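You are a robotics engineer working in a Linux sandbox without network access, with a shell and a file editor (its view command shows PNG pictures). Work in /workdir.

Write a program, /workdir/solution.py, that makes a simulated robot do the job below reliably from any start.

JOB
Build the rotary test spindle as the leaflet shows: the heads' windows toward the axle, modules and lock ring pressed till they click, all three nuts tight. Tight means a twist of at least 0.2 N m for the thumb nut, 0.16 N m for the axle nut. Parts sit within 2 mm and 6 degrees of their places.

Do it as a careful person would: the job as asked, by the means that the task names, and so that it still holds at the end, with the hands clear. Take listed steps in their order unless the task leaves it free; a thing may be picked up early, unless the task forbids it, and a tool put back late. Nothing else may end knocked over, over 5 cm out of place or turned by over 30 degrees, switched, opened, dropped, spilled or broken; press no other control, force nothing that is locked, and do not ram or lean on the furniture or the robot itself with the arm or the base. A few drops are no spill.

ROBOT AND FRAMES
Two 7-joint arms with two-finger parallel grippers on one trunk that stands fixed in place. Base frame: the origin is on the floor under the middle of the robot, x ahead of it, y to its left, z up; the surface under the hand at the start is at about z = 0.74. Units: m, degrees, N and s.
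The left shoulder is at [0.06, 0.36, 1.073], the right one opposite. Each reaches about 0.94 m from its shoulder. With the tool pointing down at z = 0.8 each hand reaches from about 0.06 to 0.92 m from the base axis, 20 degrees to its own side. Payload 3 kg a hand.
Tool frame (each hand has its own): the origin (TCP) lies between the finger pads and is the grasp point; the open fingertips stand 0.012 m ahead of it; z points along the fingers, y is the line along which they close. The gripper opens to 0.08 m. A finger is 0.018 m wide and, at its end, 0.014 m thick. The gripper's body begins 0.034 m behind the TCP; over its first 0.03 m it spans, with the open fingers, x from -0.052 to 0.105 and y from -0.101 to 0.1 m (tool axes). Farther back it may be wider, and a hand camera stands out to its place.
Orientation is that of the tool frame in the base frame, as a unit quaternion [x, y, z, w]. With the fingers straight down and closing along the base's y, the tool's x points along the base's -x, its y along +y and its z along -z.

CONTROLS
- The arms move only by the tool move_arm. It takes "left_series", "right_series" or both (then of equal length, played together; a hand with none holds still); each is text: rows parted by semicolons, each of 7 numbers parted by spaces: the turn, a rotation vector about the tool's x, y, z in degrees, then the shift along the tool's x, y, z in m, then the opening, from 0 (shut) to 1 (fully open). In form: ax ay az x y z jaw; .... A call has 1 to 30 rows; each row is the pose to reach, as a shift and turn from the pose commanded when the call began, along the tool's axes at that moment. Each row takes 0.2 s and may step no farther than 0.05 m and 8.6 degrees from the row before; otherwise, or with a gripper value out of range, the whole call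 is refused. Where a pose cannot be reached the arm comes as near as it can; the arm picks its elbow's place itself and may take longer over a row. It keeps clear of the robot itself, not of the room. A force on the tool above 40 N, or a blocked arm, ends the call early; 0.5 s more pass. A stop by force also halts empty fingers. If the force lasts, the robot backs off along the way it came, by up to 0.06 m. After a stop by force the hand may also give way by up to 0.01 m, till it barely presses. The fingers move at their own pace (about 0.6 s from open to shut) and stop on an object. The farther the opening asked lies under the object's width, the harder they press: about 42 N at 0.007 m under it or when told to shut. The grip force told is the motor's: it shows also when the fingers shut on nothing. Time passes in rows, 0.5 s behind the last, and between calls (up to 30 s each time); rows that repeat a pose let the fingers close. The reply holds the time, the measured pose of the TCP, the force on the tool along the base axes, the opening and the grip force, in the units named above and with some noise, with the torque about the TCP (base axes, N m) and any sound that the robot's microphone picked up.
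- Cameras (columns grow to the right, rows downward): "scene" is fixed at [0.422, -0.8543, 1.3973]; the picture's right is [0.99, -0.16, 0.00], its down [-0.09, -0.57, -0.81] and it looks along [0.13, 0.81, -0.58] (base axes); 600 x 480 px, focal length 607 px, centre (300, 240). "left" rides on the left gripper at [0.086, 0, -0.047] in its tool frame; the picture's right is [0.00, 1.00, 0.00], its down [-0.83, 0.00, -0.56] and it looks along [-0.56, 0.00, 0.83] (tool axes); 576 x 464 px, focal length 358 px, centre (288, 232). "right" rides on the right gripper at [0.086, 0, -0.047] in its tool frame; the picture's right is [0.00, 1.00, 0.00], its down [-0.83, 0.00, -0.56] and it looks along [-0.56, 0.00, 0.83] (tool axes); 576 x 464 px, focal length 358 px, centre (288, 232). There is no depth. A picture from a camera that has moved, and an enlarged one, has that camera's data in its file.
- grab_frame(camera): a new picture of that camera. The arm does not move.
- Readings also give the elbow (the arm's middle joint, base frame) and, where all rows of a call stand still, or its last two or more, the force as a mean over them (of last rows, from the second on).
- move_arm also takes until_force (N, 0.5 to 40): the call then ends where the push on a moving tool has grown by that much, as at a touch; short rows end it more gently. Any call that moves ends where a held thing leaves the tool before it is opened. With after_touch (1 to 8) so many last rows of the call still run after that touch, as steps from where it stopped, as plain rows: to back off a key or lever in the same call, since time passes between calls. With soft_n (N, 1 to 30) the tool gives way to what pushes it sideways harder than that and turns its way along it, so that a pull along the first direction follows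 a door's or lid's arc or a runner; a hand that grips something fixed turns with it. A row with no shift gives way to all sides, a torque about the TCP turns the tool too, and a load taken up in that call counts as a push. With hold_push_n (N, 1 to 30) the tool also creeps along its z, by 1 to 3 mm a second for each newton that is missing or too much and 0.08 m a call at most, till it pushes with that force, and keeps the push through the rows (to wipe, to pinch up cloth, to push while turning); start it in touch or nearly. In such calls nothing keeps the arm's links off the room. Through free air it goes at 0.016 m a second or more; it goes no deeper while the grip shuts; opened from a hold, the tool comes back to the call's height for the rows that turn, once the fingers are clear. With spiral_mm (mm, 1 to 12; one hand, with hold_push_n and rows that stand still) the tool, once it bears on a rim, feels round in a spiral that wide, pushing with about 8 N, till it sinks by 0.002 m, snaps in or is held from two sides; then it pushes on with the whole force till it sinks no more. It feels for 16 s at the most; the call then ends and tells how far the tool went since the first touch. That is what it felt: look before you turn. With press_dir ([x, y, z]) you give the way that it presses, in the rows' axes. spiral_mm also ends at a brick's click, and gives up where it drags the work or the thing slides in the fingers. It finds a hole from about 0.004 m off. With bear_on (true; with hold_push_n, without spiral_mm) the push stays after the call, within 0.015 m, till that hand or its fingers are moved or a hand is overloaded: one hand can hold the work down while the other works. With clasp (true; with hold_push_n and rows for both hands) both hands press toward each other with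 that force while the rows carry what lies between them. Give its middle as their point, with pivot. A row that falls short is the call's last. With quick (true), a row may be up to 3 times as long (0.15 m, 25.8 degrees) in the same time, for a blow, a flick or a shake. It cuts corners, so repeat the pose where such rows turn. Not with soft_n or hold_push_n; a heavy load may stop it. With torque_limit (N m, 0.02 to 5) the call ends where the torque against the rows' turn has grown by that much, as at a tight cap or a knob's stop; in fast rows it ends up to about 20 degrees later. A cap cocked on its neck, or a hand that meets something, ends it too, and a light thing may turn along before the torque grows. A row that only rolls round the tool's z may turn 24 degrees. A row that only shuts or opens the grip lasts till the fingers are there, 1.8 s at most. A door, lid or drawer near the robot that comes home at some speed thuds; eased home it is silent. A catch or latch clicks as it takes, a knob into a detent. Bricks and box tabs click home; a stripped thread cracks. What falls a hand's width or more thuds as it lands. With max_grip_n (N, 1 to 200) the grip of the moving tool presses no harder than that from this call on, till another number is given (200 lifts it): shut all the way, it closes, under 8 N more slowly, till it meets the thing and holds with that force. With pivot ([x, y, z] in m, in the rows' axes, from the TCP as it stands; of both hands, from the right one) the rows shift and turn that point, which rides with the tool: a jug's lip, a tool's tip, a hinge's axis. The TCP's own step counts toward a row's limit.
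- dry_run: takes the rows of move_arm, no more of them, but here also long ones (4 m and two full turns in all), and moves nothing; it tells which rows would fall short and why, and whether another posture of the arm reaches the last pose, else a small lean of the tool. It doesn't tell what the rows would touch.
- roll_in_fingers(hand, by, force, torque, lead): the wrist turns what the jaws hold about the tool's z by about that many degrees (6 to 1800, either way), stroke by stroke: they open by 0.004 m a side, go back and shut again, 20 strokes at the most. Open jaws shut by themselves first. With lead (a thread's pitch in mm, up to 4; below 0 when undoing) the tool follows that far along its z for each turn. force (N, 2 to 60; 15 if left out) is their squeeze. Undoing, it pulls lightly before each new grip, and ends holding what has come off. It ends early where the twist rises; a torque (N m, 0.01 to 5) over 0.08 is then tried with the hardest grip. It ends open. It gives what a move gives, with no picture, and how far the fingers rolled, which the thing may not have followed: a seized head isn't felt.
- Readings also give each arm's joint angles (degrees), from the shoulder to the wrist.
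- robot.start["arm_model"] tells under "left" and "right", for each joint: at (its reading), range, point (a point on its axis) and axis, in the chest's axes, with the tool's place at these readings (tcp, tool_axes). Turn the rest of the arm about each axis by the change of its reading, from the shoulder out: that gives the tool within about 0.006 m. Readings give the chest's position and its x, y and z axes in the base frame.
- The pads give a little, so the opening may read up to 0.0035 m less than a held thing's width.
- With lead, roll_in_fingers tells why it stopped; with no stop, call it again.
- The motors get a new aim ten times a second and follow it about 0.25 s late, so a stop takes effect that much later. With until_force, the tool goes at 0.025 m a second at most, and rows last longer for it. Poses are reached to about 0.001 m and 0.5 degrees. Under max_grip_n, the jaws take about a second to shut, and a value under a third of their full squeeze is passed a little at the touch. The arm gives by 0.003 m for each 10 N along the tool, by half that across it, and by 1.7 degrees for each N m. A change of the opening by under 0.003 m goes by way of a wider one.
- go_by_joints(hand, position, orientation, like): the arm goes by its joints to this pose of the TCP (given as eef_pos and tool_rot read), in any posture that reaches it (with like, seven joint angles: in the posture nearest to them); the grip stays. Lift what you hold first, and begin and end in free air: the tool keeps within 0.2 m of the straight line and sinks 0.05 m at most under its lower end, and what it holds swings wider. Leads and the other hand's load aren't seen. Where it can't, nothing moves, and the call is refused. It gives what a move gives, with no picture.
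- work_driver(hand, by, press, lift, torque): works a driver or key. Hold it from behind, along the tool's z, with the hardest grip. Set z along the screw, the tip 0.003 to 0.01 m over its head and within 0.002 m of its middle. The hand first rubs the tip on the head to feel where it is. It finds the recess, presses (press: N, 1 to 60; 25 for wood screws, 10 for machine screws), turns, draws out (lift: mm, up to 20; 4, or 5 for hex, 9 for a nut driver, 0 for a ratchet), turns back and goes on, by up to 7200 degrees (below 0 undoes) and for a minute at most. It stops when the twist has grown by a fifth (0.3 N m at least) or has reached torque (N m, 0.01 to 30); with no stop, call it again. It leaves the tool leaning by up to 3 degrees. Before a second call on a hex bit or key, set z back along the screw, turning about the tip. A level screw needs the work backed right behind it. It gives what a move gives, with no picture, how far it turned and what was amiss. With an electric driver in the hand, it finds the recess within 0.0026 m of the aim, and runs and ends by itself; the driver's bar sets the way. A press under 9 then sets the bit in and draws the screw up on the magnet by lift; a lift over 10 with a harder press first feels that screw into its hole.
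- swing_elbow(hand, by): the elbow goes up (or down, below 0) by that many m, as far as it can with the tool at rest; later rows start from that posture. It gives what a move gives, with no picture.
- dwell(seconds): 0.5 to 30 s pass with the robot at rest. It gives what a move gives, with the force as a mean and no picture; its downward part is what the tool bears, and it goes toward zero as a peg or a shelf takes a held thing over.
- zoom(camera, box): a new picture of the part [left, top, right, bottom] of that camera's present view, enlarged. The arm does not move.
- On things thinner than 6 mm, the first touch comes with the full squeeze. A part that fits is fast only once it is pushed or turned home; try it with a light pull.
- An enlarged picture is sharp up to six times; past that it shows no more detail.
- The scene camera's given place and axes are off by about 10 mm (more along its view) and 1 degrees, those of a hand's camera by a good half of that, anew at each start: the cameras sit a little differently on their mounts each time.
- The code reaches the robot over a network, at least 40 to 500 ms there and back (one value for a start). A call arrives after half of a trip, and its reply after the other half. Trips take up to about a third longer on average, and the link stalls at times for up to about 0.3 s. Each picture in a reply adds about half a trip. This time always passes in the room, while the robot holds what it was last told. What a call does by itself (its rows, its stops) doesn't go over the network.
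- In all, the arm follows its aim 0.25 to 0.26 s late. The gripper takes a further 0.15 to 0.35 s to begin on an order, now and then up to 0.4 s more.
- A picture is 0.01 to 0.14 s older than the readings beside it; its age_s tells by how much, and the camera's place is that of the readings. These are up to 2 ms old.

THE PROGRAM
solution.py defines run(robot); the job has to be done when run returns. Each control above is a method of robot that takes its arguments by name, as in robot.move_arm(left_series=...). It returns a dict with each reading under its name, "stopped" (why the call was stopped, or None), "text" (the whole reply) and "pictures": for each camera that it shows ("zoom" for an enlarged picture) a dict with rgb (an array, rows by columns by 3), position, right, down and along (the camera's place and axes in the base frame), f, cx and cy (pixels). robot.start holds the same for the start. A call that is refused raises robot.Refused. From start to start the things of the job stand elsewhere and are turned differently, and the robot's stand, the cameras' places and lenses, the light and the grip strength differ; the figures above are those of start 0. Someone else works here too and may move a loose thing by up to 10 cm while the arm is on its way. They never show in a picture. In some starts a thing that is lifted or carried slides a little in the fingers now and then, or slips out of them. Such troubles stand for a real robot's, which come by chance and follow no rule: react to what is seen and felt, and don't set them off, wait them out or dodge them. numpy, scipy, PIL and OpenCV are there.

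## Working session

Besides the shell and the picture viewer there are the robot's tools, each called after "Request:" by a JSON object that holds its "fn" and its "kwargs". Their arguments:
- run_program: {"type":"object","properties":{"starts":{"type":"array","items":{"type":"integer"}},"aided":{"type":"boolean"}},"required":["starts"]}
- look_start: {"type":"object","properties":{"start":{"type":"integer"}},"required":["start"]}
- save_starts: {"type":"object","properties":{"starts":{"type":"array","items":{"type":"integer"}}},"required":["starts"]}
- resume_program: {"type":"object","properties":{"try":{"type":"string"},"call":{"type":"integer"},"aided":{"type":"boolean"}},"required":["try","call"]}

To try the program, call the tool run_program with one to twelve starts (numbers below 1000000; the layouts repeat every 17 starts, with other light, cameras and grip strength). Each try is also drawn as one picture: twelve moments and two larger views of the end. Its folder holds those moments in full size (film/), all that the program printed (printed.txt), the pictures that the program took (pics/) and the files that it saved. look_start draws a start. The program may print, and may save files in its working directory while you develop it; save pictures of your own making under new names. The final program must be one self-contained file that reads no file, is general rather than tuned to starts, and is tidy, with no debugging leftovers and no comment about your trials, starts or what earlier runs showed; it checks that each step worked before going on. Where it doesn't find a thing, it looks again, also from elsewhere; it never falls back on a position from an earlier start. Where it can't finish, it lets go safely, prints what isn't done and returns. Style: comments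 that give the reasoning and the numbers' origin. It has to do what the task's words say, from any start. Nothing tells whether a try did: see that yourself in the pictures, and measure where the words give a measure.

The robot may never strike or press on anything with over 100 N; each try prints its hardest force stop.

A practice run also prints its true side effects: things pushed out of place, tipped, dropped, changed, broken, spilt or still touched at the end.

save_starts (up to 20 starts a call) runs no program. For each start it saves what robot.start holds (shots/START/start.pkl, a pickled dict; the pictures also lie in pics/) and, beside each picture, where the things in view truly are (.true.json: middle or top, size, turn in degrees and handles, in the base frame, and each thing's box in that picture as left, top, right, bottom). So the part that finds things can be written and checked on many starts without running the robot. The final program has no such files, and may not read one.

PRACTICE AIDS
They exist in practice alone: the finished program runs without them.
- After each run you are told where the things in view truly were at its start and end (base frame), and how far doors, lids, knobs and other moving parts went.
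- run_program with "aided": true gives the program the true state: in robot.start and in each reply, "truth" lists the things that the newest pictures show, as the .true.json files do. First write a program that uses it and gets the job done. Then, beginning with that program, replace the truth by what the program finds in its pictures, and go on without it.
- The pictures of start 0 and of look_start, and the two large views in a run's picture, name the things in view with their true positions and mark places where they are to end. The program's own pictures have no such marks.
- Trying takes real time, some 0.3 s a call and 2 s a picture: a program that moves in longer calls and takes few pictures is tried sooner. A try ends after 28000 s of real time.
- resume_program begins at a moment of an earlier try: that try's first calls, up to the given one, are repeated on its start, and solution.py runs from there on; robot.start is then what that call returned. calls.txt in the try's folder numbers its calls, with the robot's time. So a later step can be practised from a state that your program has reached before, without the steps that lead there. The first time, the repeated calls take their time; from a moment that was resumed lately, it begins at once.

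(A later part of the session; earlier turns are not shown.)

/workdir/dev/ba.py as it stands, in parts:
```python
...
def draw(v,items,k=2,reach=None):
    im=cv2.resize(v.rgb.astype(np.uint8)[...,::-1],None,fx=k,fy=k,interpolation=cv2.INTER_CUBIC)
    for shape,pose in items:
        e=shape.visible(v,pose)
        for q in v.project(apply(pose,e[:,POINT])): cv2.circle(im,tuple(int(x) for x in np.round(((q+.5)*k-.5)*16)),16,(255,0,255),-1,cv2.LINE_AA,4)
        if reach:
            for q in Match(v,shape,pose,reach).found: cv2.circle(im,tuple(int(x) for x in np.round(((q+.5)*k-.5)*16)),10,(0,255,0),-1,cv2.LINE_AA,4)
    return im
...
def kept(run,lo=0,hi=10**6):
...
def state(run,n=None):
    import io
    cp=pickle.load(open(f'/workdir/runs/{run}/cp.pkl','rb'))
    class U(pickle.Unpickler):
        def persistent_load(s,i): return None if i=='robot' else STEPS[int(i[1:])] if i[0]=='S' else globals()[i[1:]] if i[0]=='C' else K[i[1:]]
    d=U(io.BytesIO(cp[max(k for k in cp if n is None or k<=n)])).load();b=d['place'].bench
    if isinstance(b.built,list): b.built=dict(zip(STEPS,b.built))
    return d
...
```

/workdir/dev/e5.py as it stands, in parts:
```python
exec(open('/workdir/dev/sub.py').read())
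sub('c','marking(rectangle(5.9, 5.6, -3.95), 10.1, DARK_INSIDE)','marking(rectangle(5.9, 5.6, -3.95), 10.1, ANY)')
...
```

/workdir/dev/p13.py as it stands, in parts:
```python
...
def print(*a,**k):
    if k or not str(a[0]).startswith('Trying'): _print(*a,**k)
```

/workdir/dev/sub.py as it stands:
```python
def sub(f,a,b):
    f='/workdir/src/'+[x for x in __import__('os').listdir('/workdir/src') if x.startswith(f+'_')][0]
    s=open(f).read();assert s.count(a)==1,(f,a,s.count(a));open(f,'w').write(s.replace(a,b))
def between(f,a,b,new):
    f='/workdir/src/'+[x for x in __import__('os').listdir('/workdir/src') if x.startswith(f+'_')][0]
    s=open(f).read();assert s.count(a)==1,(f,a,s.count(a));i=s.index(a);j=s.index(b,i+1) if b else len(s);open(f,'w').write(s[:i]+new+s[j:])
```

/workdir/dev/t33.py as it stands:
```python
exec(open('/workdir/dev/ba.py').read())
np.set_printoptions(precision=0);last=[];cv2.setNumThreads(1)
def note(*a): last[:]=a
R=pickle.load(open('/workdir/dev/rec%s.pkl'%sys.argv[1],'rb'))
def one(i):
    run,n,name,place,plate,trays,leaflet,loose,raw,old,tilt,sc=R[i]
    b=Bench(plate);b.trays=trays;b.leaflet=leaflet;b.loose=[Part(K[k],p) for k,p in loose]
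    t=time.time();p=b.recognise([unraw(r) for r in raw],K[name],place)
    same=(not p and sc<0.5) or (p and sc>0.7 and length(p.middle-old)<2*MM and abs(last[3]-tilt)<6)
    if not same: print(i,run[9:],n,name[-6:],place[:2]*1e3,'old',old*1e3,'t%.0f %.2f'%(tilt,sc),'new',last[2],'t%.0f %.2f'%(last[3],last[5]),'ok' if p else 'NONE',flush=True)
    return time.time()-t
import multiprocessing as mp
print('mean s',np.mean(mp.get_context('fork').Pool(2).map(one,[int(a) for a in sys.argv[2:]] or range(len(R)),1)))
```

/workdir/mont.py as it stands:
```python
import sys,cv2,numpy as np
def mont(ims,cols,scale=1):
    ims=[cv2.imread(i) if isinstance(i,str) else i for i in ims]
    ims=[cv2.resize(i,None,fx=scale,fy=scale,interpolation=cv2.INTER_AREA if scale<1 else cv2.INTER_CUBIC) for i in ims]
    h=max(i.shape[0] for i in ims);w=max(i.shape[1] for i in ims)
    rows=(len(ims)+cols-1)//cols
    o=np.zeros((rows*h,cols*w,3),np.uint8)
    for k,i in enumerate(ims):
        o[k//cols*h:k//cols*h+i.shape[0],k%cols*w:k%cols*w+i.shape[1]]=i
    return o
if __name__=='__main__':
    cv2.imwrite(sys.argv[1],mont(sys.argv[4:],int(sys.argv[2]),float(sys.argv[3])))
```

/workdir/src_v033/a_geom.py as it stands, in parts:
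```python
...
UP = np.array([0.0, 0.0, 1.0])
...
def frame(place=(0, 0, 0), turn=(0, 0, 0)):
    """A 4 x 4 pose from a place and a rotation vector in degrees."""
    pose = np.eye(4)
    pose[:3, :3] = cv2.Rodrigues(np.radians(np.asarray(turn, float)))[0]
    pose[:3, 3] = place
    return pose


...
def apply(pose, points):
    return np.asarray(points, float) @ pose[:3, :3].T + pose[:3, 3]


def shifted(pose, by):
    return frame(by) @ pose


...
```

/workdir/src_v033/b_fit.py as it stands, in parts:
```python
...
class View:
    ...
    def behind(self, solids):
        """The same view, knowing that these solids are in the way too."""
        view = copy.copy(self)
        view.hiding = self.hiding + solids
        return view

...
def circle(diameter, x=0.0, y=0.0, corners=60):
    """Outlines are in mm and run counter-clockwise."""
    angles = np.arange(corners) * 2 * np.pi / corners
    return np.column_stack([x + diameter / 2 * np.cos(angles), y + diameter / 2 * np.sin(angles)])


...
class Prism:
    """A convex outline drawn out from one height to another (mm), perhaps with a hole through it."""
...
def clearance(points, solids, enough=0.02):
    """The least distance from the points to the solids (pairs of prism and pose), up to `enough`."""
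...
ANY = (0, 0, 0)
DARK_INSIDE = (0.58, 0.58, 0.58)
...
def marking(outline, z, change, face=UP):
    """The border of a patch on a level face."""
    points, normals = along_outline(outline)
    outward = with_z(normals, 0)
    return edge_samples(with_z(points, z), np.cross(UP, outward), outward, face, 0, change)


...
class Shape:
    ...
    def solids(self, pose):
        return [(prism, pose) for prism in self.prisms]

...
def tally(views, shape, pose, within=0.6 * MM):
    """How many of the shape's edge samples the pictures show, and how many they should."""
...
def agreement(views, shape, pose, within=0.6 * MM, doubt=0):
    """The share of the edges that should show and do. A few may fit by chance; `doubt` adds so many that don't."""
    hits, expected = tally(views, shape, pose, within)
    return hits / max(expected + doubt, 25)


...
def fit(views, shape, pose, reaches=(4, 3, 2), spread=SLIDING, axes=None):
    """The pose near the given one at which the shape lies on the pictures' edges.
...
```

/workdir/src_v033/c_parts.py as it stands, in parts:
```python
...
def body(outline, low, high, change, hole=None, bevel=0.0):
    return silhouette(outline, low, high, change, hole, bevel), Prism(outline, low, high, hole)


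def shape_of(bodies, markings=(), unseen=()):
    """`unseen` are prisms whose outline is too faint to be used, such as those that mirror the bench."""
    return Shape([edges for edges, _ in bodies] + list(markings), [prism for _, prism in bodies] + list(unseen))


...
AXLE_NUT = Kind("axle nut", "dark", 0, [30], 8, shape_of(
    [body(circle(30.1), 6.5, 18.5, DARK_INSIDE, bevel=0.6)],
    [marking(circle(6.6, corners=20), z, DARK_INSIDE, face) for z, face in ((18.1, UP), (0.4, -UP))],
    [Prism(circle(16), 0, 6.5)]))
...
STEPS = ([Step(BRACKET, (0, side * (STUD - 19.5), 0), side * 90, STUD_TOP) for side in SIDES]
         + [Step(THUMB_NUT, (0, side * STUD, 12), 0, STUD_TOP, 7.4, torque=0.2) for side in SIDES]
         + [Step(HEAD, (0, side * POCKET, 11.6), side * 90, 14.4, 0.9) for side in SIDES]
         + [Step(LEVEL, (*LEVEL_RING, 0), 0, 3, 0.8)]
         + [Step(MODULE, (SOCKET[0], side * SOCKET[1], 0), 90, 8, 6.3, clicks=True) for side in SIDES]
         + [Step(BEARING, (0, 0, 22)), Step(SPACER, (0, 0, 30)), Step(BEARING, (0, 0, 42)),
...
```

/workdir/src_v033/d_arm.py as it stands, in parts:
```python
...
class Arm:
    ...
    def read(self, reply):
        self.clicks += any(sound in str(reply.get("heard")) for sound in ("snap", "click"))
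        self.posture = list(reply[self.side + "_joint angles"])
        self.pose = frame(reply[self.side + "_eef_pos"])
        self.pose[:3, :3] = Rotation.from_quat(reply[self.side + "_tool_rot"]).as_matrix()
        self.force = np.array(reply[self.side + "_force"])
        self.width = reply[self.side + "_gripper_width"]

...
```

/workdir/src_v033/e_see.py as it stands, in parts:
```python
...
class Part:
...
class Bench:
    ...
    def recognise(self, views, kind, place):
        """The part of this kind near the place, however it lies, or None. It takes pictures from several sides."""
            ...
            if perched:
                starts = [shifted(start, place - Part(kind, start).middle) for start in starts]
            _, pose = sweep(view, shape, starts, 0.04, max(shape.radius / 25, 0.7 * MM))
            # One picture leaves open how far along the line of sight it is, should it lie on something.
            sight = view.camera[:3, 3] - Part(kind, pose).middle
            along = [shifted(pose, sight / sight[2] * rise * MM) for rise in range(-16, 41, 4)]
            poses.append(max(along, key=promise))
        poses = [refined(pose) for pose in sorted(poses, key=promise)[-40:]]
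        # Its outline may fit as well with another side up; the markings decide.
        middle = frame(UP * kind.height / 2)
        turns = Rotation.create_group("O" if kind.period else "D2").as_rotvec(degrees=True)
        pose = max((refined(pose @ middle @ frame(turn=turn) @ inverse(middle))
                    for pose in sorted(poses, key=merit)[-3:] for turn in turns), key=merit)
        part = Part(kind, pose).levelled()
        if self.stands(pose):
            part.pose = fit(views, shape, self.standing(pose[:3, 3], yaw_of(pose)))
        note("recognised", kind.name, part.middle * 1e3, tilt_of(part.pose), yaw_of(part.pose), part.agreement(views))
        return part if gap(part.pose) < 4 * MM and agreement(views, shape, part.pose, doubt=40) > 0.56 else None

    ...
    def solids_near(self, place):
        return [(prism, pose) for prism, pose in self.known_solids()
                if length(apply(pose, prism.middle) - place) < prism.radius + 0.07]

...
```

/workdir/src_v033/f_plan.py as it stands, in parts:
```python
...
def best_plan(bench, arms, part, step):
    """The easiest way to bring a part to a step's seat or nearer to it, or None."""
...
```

View /workdir/v/a.png

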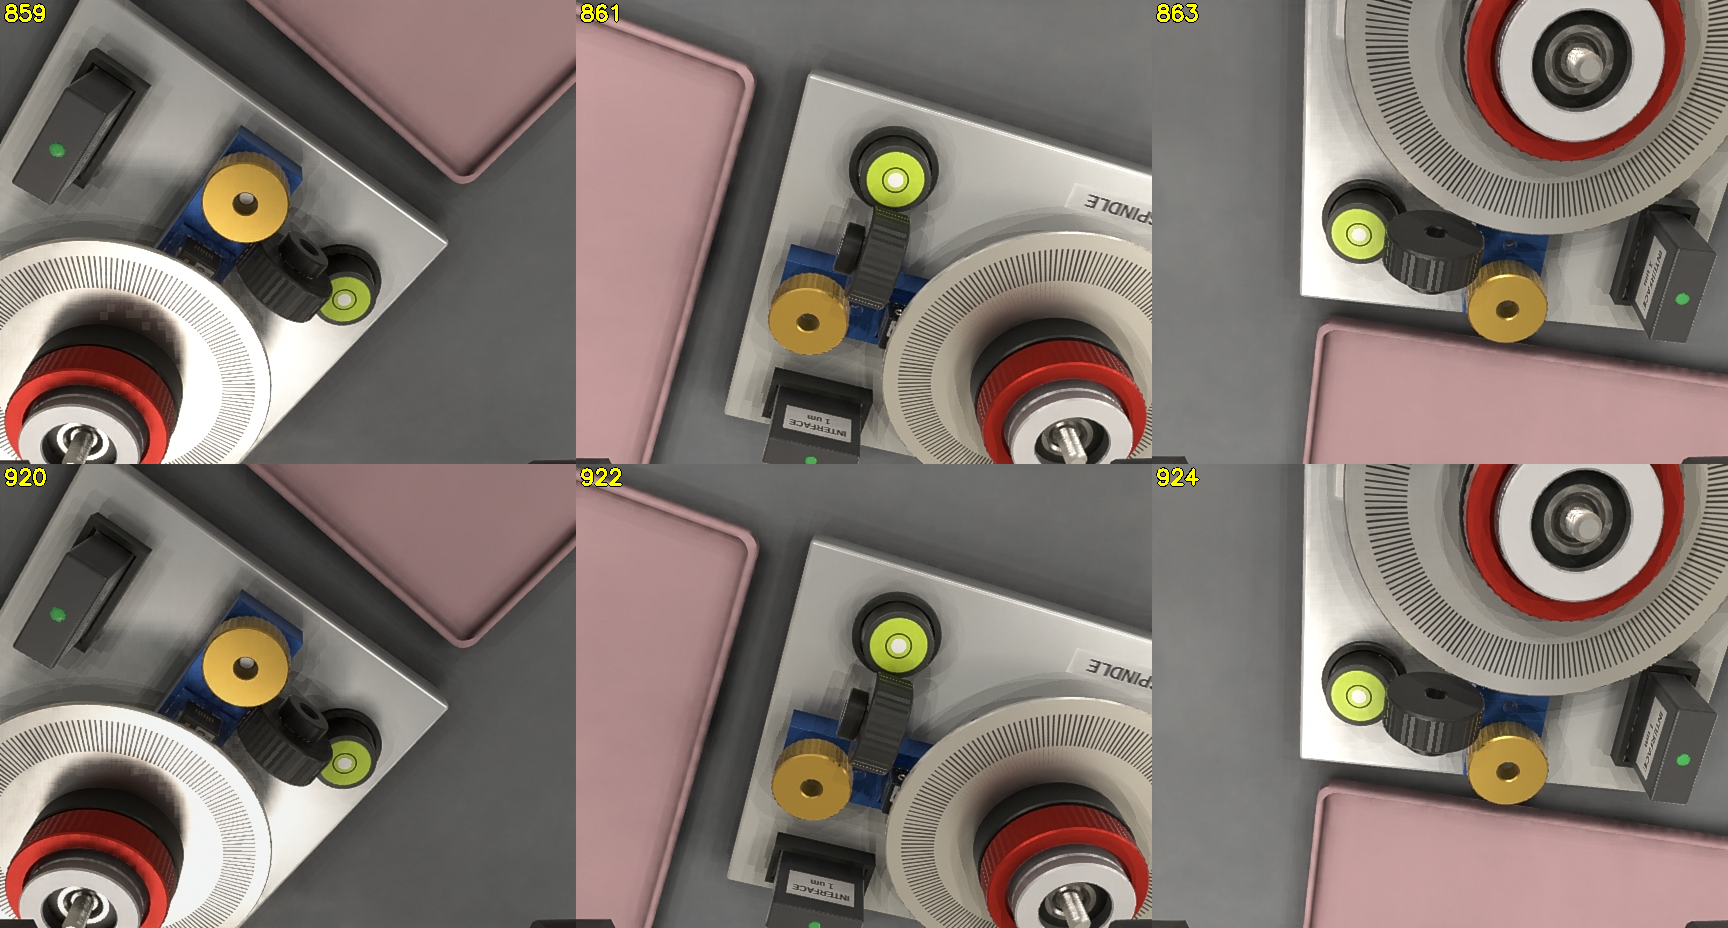

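```bash
cd /workdir; cat > dev/t59.py <<'EOF'
exec(open('/workdir/dev/ba.py').read())
import multiprocessing as mp
OLD=AXLE_NUT.shape
NEW=shape_of([body(circle(30.1), 6.5, 18.5, DARK_INSIDE, bevel=0.6)],
    [marking(circle(6.6, corners=20), z, DARK_INSIDE, face) for z, face in ((18.1, UP), (0.4, -UP))]+[marking(circle(15.6, corners=30), 0, ANY, -UP)],[Prism(circle(16), 0, 6.5)])
run='037_start47';b=state(run,896)['place'].bench
for lo in (859,920):
  vs=[k[2] for k in kept(run,lo,lo+4) if k[1]=='close']
  P=np.array([.634,-.188,.775])
  hid=[v.behind(b.solids_near(P)) for v in vs]
  for name,sh in(('old',OLD),('new',NEW)):
    for t in(-90,90):
        p=frame(turn=(t,0,0));p=shifted(p,np.array([.634,-.185,.775])-apply(p,UP*.0125))
        p=fit(hid,sh,p,(12,8,5,3,2),(10,10,10,15,15,15),frame(P))
        print(name,t,Part(AXLE_NUT,p).middle*1e3,tally(hid,sh,p),'%.2f'%agreement(hid,sh,p,doubt=40),clearance(apply(p,AXLE_NUT.points),b.solids())*1e3)
        if name=='new' and t==-90: cv2.imwrite('v/a.png',np.hstack([draw(v,[(sh,p)],3,3)[450:1050,600:1150] for v in hid]))
    AXLE_NUT.shape=sh
    print(b.recognise(vs,AXLE_NUT,np.array([.634,-.186,b.z+.014])))
EOF
python3 dev/t59.py
```

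```text
old -90 [ 634.225 -188.406  775.15 ] (np.int64(159), 198) 0.67 -0.747431435871488
old 90 [ 634.31  -181.802  775.575] (np.int64(120), 199) 0.50 -0.6658270166579865
# recognised axle nut [ 634.227 -188.422  775.15 ] 87.47928421283154 -90.85569422940962 0.805
<__main__.Part object at 0x7f85804e2090>
new -90 [ 634.298 -188.339  775.204] (np.int64(178), 230) 0.66 -0.4131823477548455
new 90 [ 634.31  -181.942  775.797] (np.int64(131), 217) 0.51 -0.47487583107929177
# recognised axle nut [ 634.97  -183.099  776.84 ] 93.55338419940153 165.0753269339363 0.576036866359447
None
old -90 [ 634.174 -188.636  774.906] (np.int64(159), 197) 0.67 -0.8389581423422776
old 90 [ 634.309 -181.924  775.355] (np.int64(117), 198) 0.49 -1.0465168562664335
# recognised axle nut [ 634.148 -188.624  774.905] 87.67408818323945 -91.96979075128239 0.8153846153846154
<__main__.Part object at 0x7f85804e1730>
new -90 [ 634.173 -188.636  774.963] (np.int64(181), 229) 0.67 -0.5733831189910239
new 90 [ 634.283 -182.053  775.51 ] (np.int64(133), 219) 0.51 -1.029490622537755
# recognised axle nut [ 634.18  -188.603  774.912] 87.77896587593966 -91.96020293477129 0.8266666666666667
<__main__.Part object at 0x7f85804e1d90>
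```

View /workdir/v/a.png

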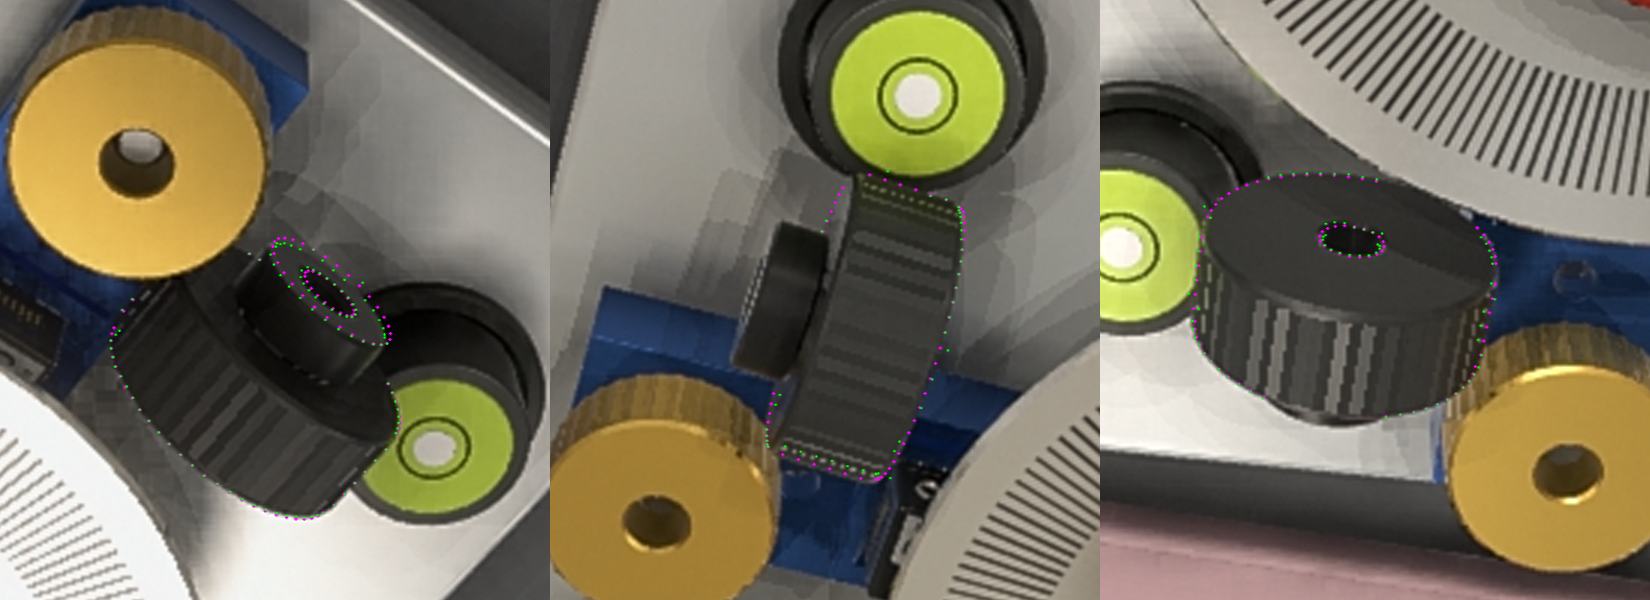

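```bash
cd /workdir; cat > dev/e1.py <<'EOF'
exec(open('/workdir/dev/sub.py').read())
sub('e','''        # Its outline may fit as well with another side up; the markings decide.
        middle = frame(UP * kind.height / 2)
''','''        # Its main body's outline may fit as well with another side up; the markings decide.
        middle = frame(max(shape.prisms, key=lambda prism: prism.high - prism.low).middle)
''')
EOF
python3 dev/e1.py; cat > dev/t59.py <<'EOF'
exec(open('/workdir/dev/ba.py').read())
run='037_start47';s=state(run,896);b=s['place'].bench
for lo in (859,920):
  for d in((0,0),(.006,.005),(-.005,.008)):
    vs=[k[2] for k in kept(run,lo,lo+4) if k[1]=='close']
    p=b.recognise(vs,AXLE_NUT,np.array([.634+d[0],-.186+d[1],b.z+.014]))
pl=best_plan(b,s['place'].arms,p,STEPS[-1]);print(pl and (pl.cost,pl.grip.lean,pl.grip.hold.width,pl.grip.rise))
EOF
python3 dev/t59.py; cp v/reg.txt v/reg_old.txt; (python3 dev/t33.py 025 > v/reg.txt 2>&1 &) ; sleep 1
```

```text
# recognised axle nut [ 634.227 -188.422  775.15 ] 87.47928421283154 -90.85569422940962 0.805
# recognised axle nut [ 638.035 -151.002  766.138] 28.77202233355248 -2.4074722522500354 0.5813953488372093
# recognised axle nut [ 622.53  -145.531  770.105] 70.39983597065623 -146.93418126843423 0.5789473684210527
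# recognised axle nut [ 634.148 -188.624  774.905] 87.67408818323945 -91.96979075128239 0.8153846153846154
# recognised axle nut [ 632.908 -148.637  769.016] 69.4007382939898 135.98800586521753 0.6046511627906976
# recognised axle nut [ 621.731 -147.729  773.634] 68.13716535819138 -144.19225173898872 0.6617647058823529
Traceback (most recent call last):
  File "/workdir/dev/t59.py", line 7, in <module>
    pl=best_plan(b,s['place'].arms,p,STEPS[-1]);print(pl and (pl.cost,pl.grip.lean,pl.grip.hold.width,pl.grip.rise))
  File "<string>", line 148, in best_plan
AttributeError: 'NoneType' object has no attribute 'kind'
```

```bash
cd /workdir; sed -i 's/((0,0),(.006,.005),(-.005,.008))/((.003,-.004),(-.003,0),(0,0))/' dev/t59.py; python3 dev/t59.py; sleep 480; cat v/reg.txt
```

```text
# recognised axle nut [ 634.237 -188.423  775.164] 87.58595829500696 -90.82610643167278 0.8
# recognised axle nut [ 634.24  -188.413  775.182] 87.4925004415926 -90.76323526280174 0.8
# recognised axle nut [ 634.227 -188.422  775.15 ] 87.47928421283154 -90.85569422940962 0.805
# recognised axle nut [ 633.551 -186.422  771.939] 45.0573105142058 -112.91858573359629 0.4868421052631579
# recognised axle nut [ 634.162 -188.631  774.917] 87.70255929042503 -92.00328024486866 0.8153846153846154
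# recognised axle nut [ 634.148 -188.624  774.905] 87.67408818323945 -91.96979075128239 0.8153846153846154
None
Still running in the background as job /tmp/bash_jobs.1000/12c2292209e2 (pid 28626).
```

```bash
cd /workdir; for i in $(seq 57); do grep -q "mean s" v/reg.txt && break; sleep 10; done; diff v/reg_old.txt v/reg.txt
```

```text
18c18
< mean s 29.77568517593627
---
> mean s 17.483528687598856
```

```bash
cd /workdir; python3 dev/final.py; grep -n -i -E "note\(|keep\(|checkpoint|DEV|truth|open\(|pickle|trial|debug|earlier run|start [0-9]|print\(" solution.py | cut -c1-170; python3 -c "import solution"; cp solution.py solution_038.py; rm -rf src_v038; cp -r src src_v038; diff solution_033.py solution.py
```

```text
unused {'_', 'run'} undefined {'np', 'cv2', 'mishap', 'functools', 'Rotation', 'copy', 'itertools', 'refusal'} 2093 lines
464:        def misses(trial):
465:            there = axes @ nudge(trial) @ fixed
1001:        def misses(trial):
1002:            camera, there = CAMERA @ nudge(trial[:6]), plate @ nudge(trial[6:])
1978:                print(f"Looking again, as {trouble}.")
2062:                print(f"Trying again, as {trouble}.")
2080:                print(f"The hands are not clear yet, as {trouble}.")
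2089:        print(f"Stopped, as {trouble}.")
2092:    print("Not fitted: " + ", ".join(step.kind.name for step in undone) + "." if undone else "The spindle is built.")
1274,1275c1274,1275
<         # Its outline may fit as well with another side up; the markings decide.
<         middle = frame(UP * kind.height / 2)
---
>         # Its main body's outline may fit as well with another side up; the markings decide.
>         middle = frame(max(shape.prisms, key=lambda prism: prism.high - prism.low).middle)
1768a1769,1770
>         if self.step.torque and self.sits_askew(view):      # such a nut could cross the thread
>             return False
1769a1772,1779
> 
>     def sits_askew(self, view):
>         """Whether it is clearly tipped about the fingers' closing line, as when it was leaning on a tray's rim."""
>         shape, axes = self.kind.shape, flat(self.part.middle, yaw_of(view.tool))
>         starts = [turned(self.part.pose, axes[:3, 1] * angle, axes[:3, 3]) for angle in (-24, -12, 12, 24)]
>         poses = [fit([view], shape, start, (16, 10, 6, 4, 3), (2, 0.3, 2, FIXED, 10, FIXED), axes) for start in starts]
>         tipped = max(poses, key=lambda pose: evidence([view], shape, pose))
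>         return tilt_of(tipped) > 5 and agreement([view], shape, tipped) > self.part.agreement([view]) + 0.08
```

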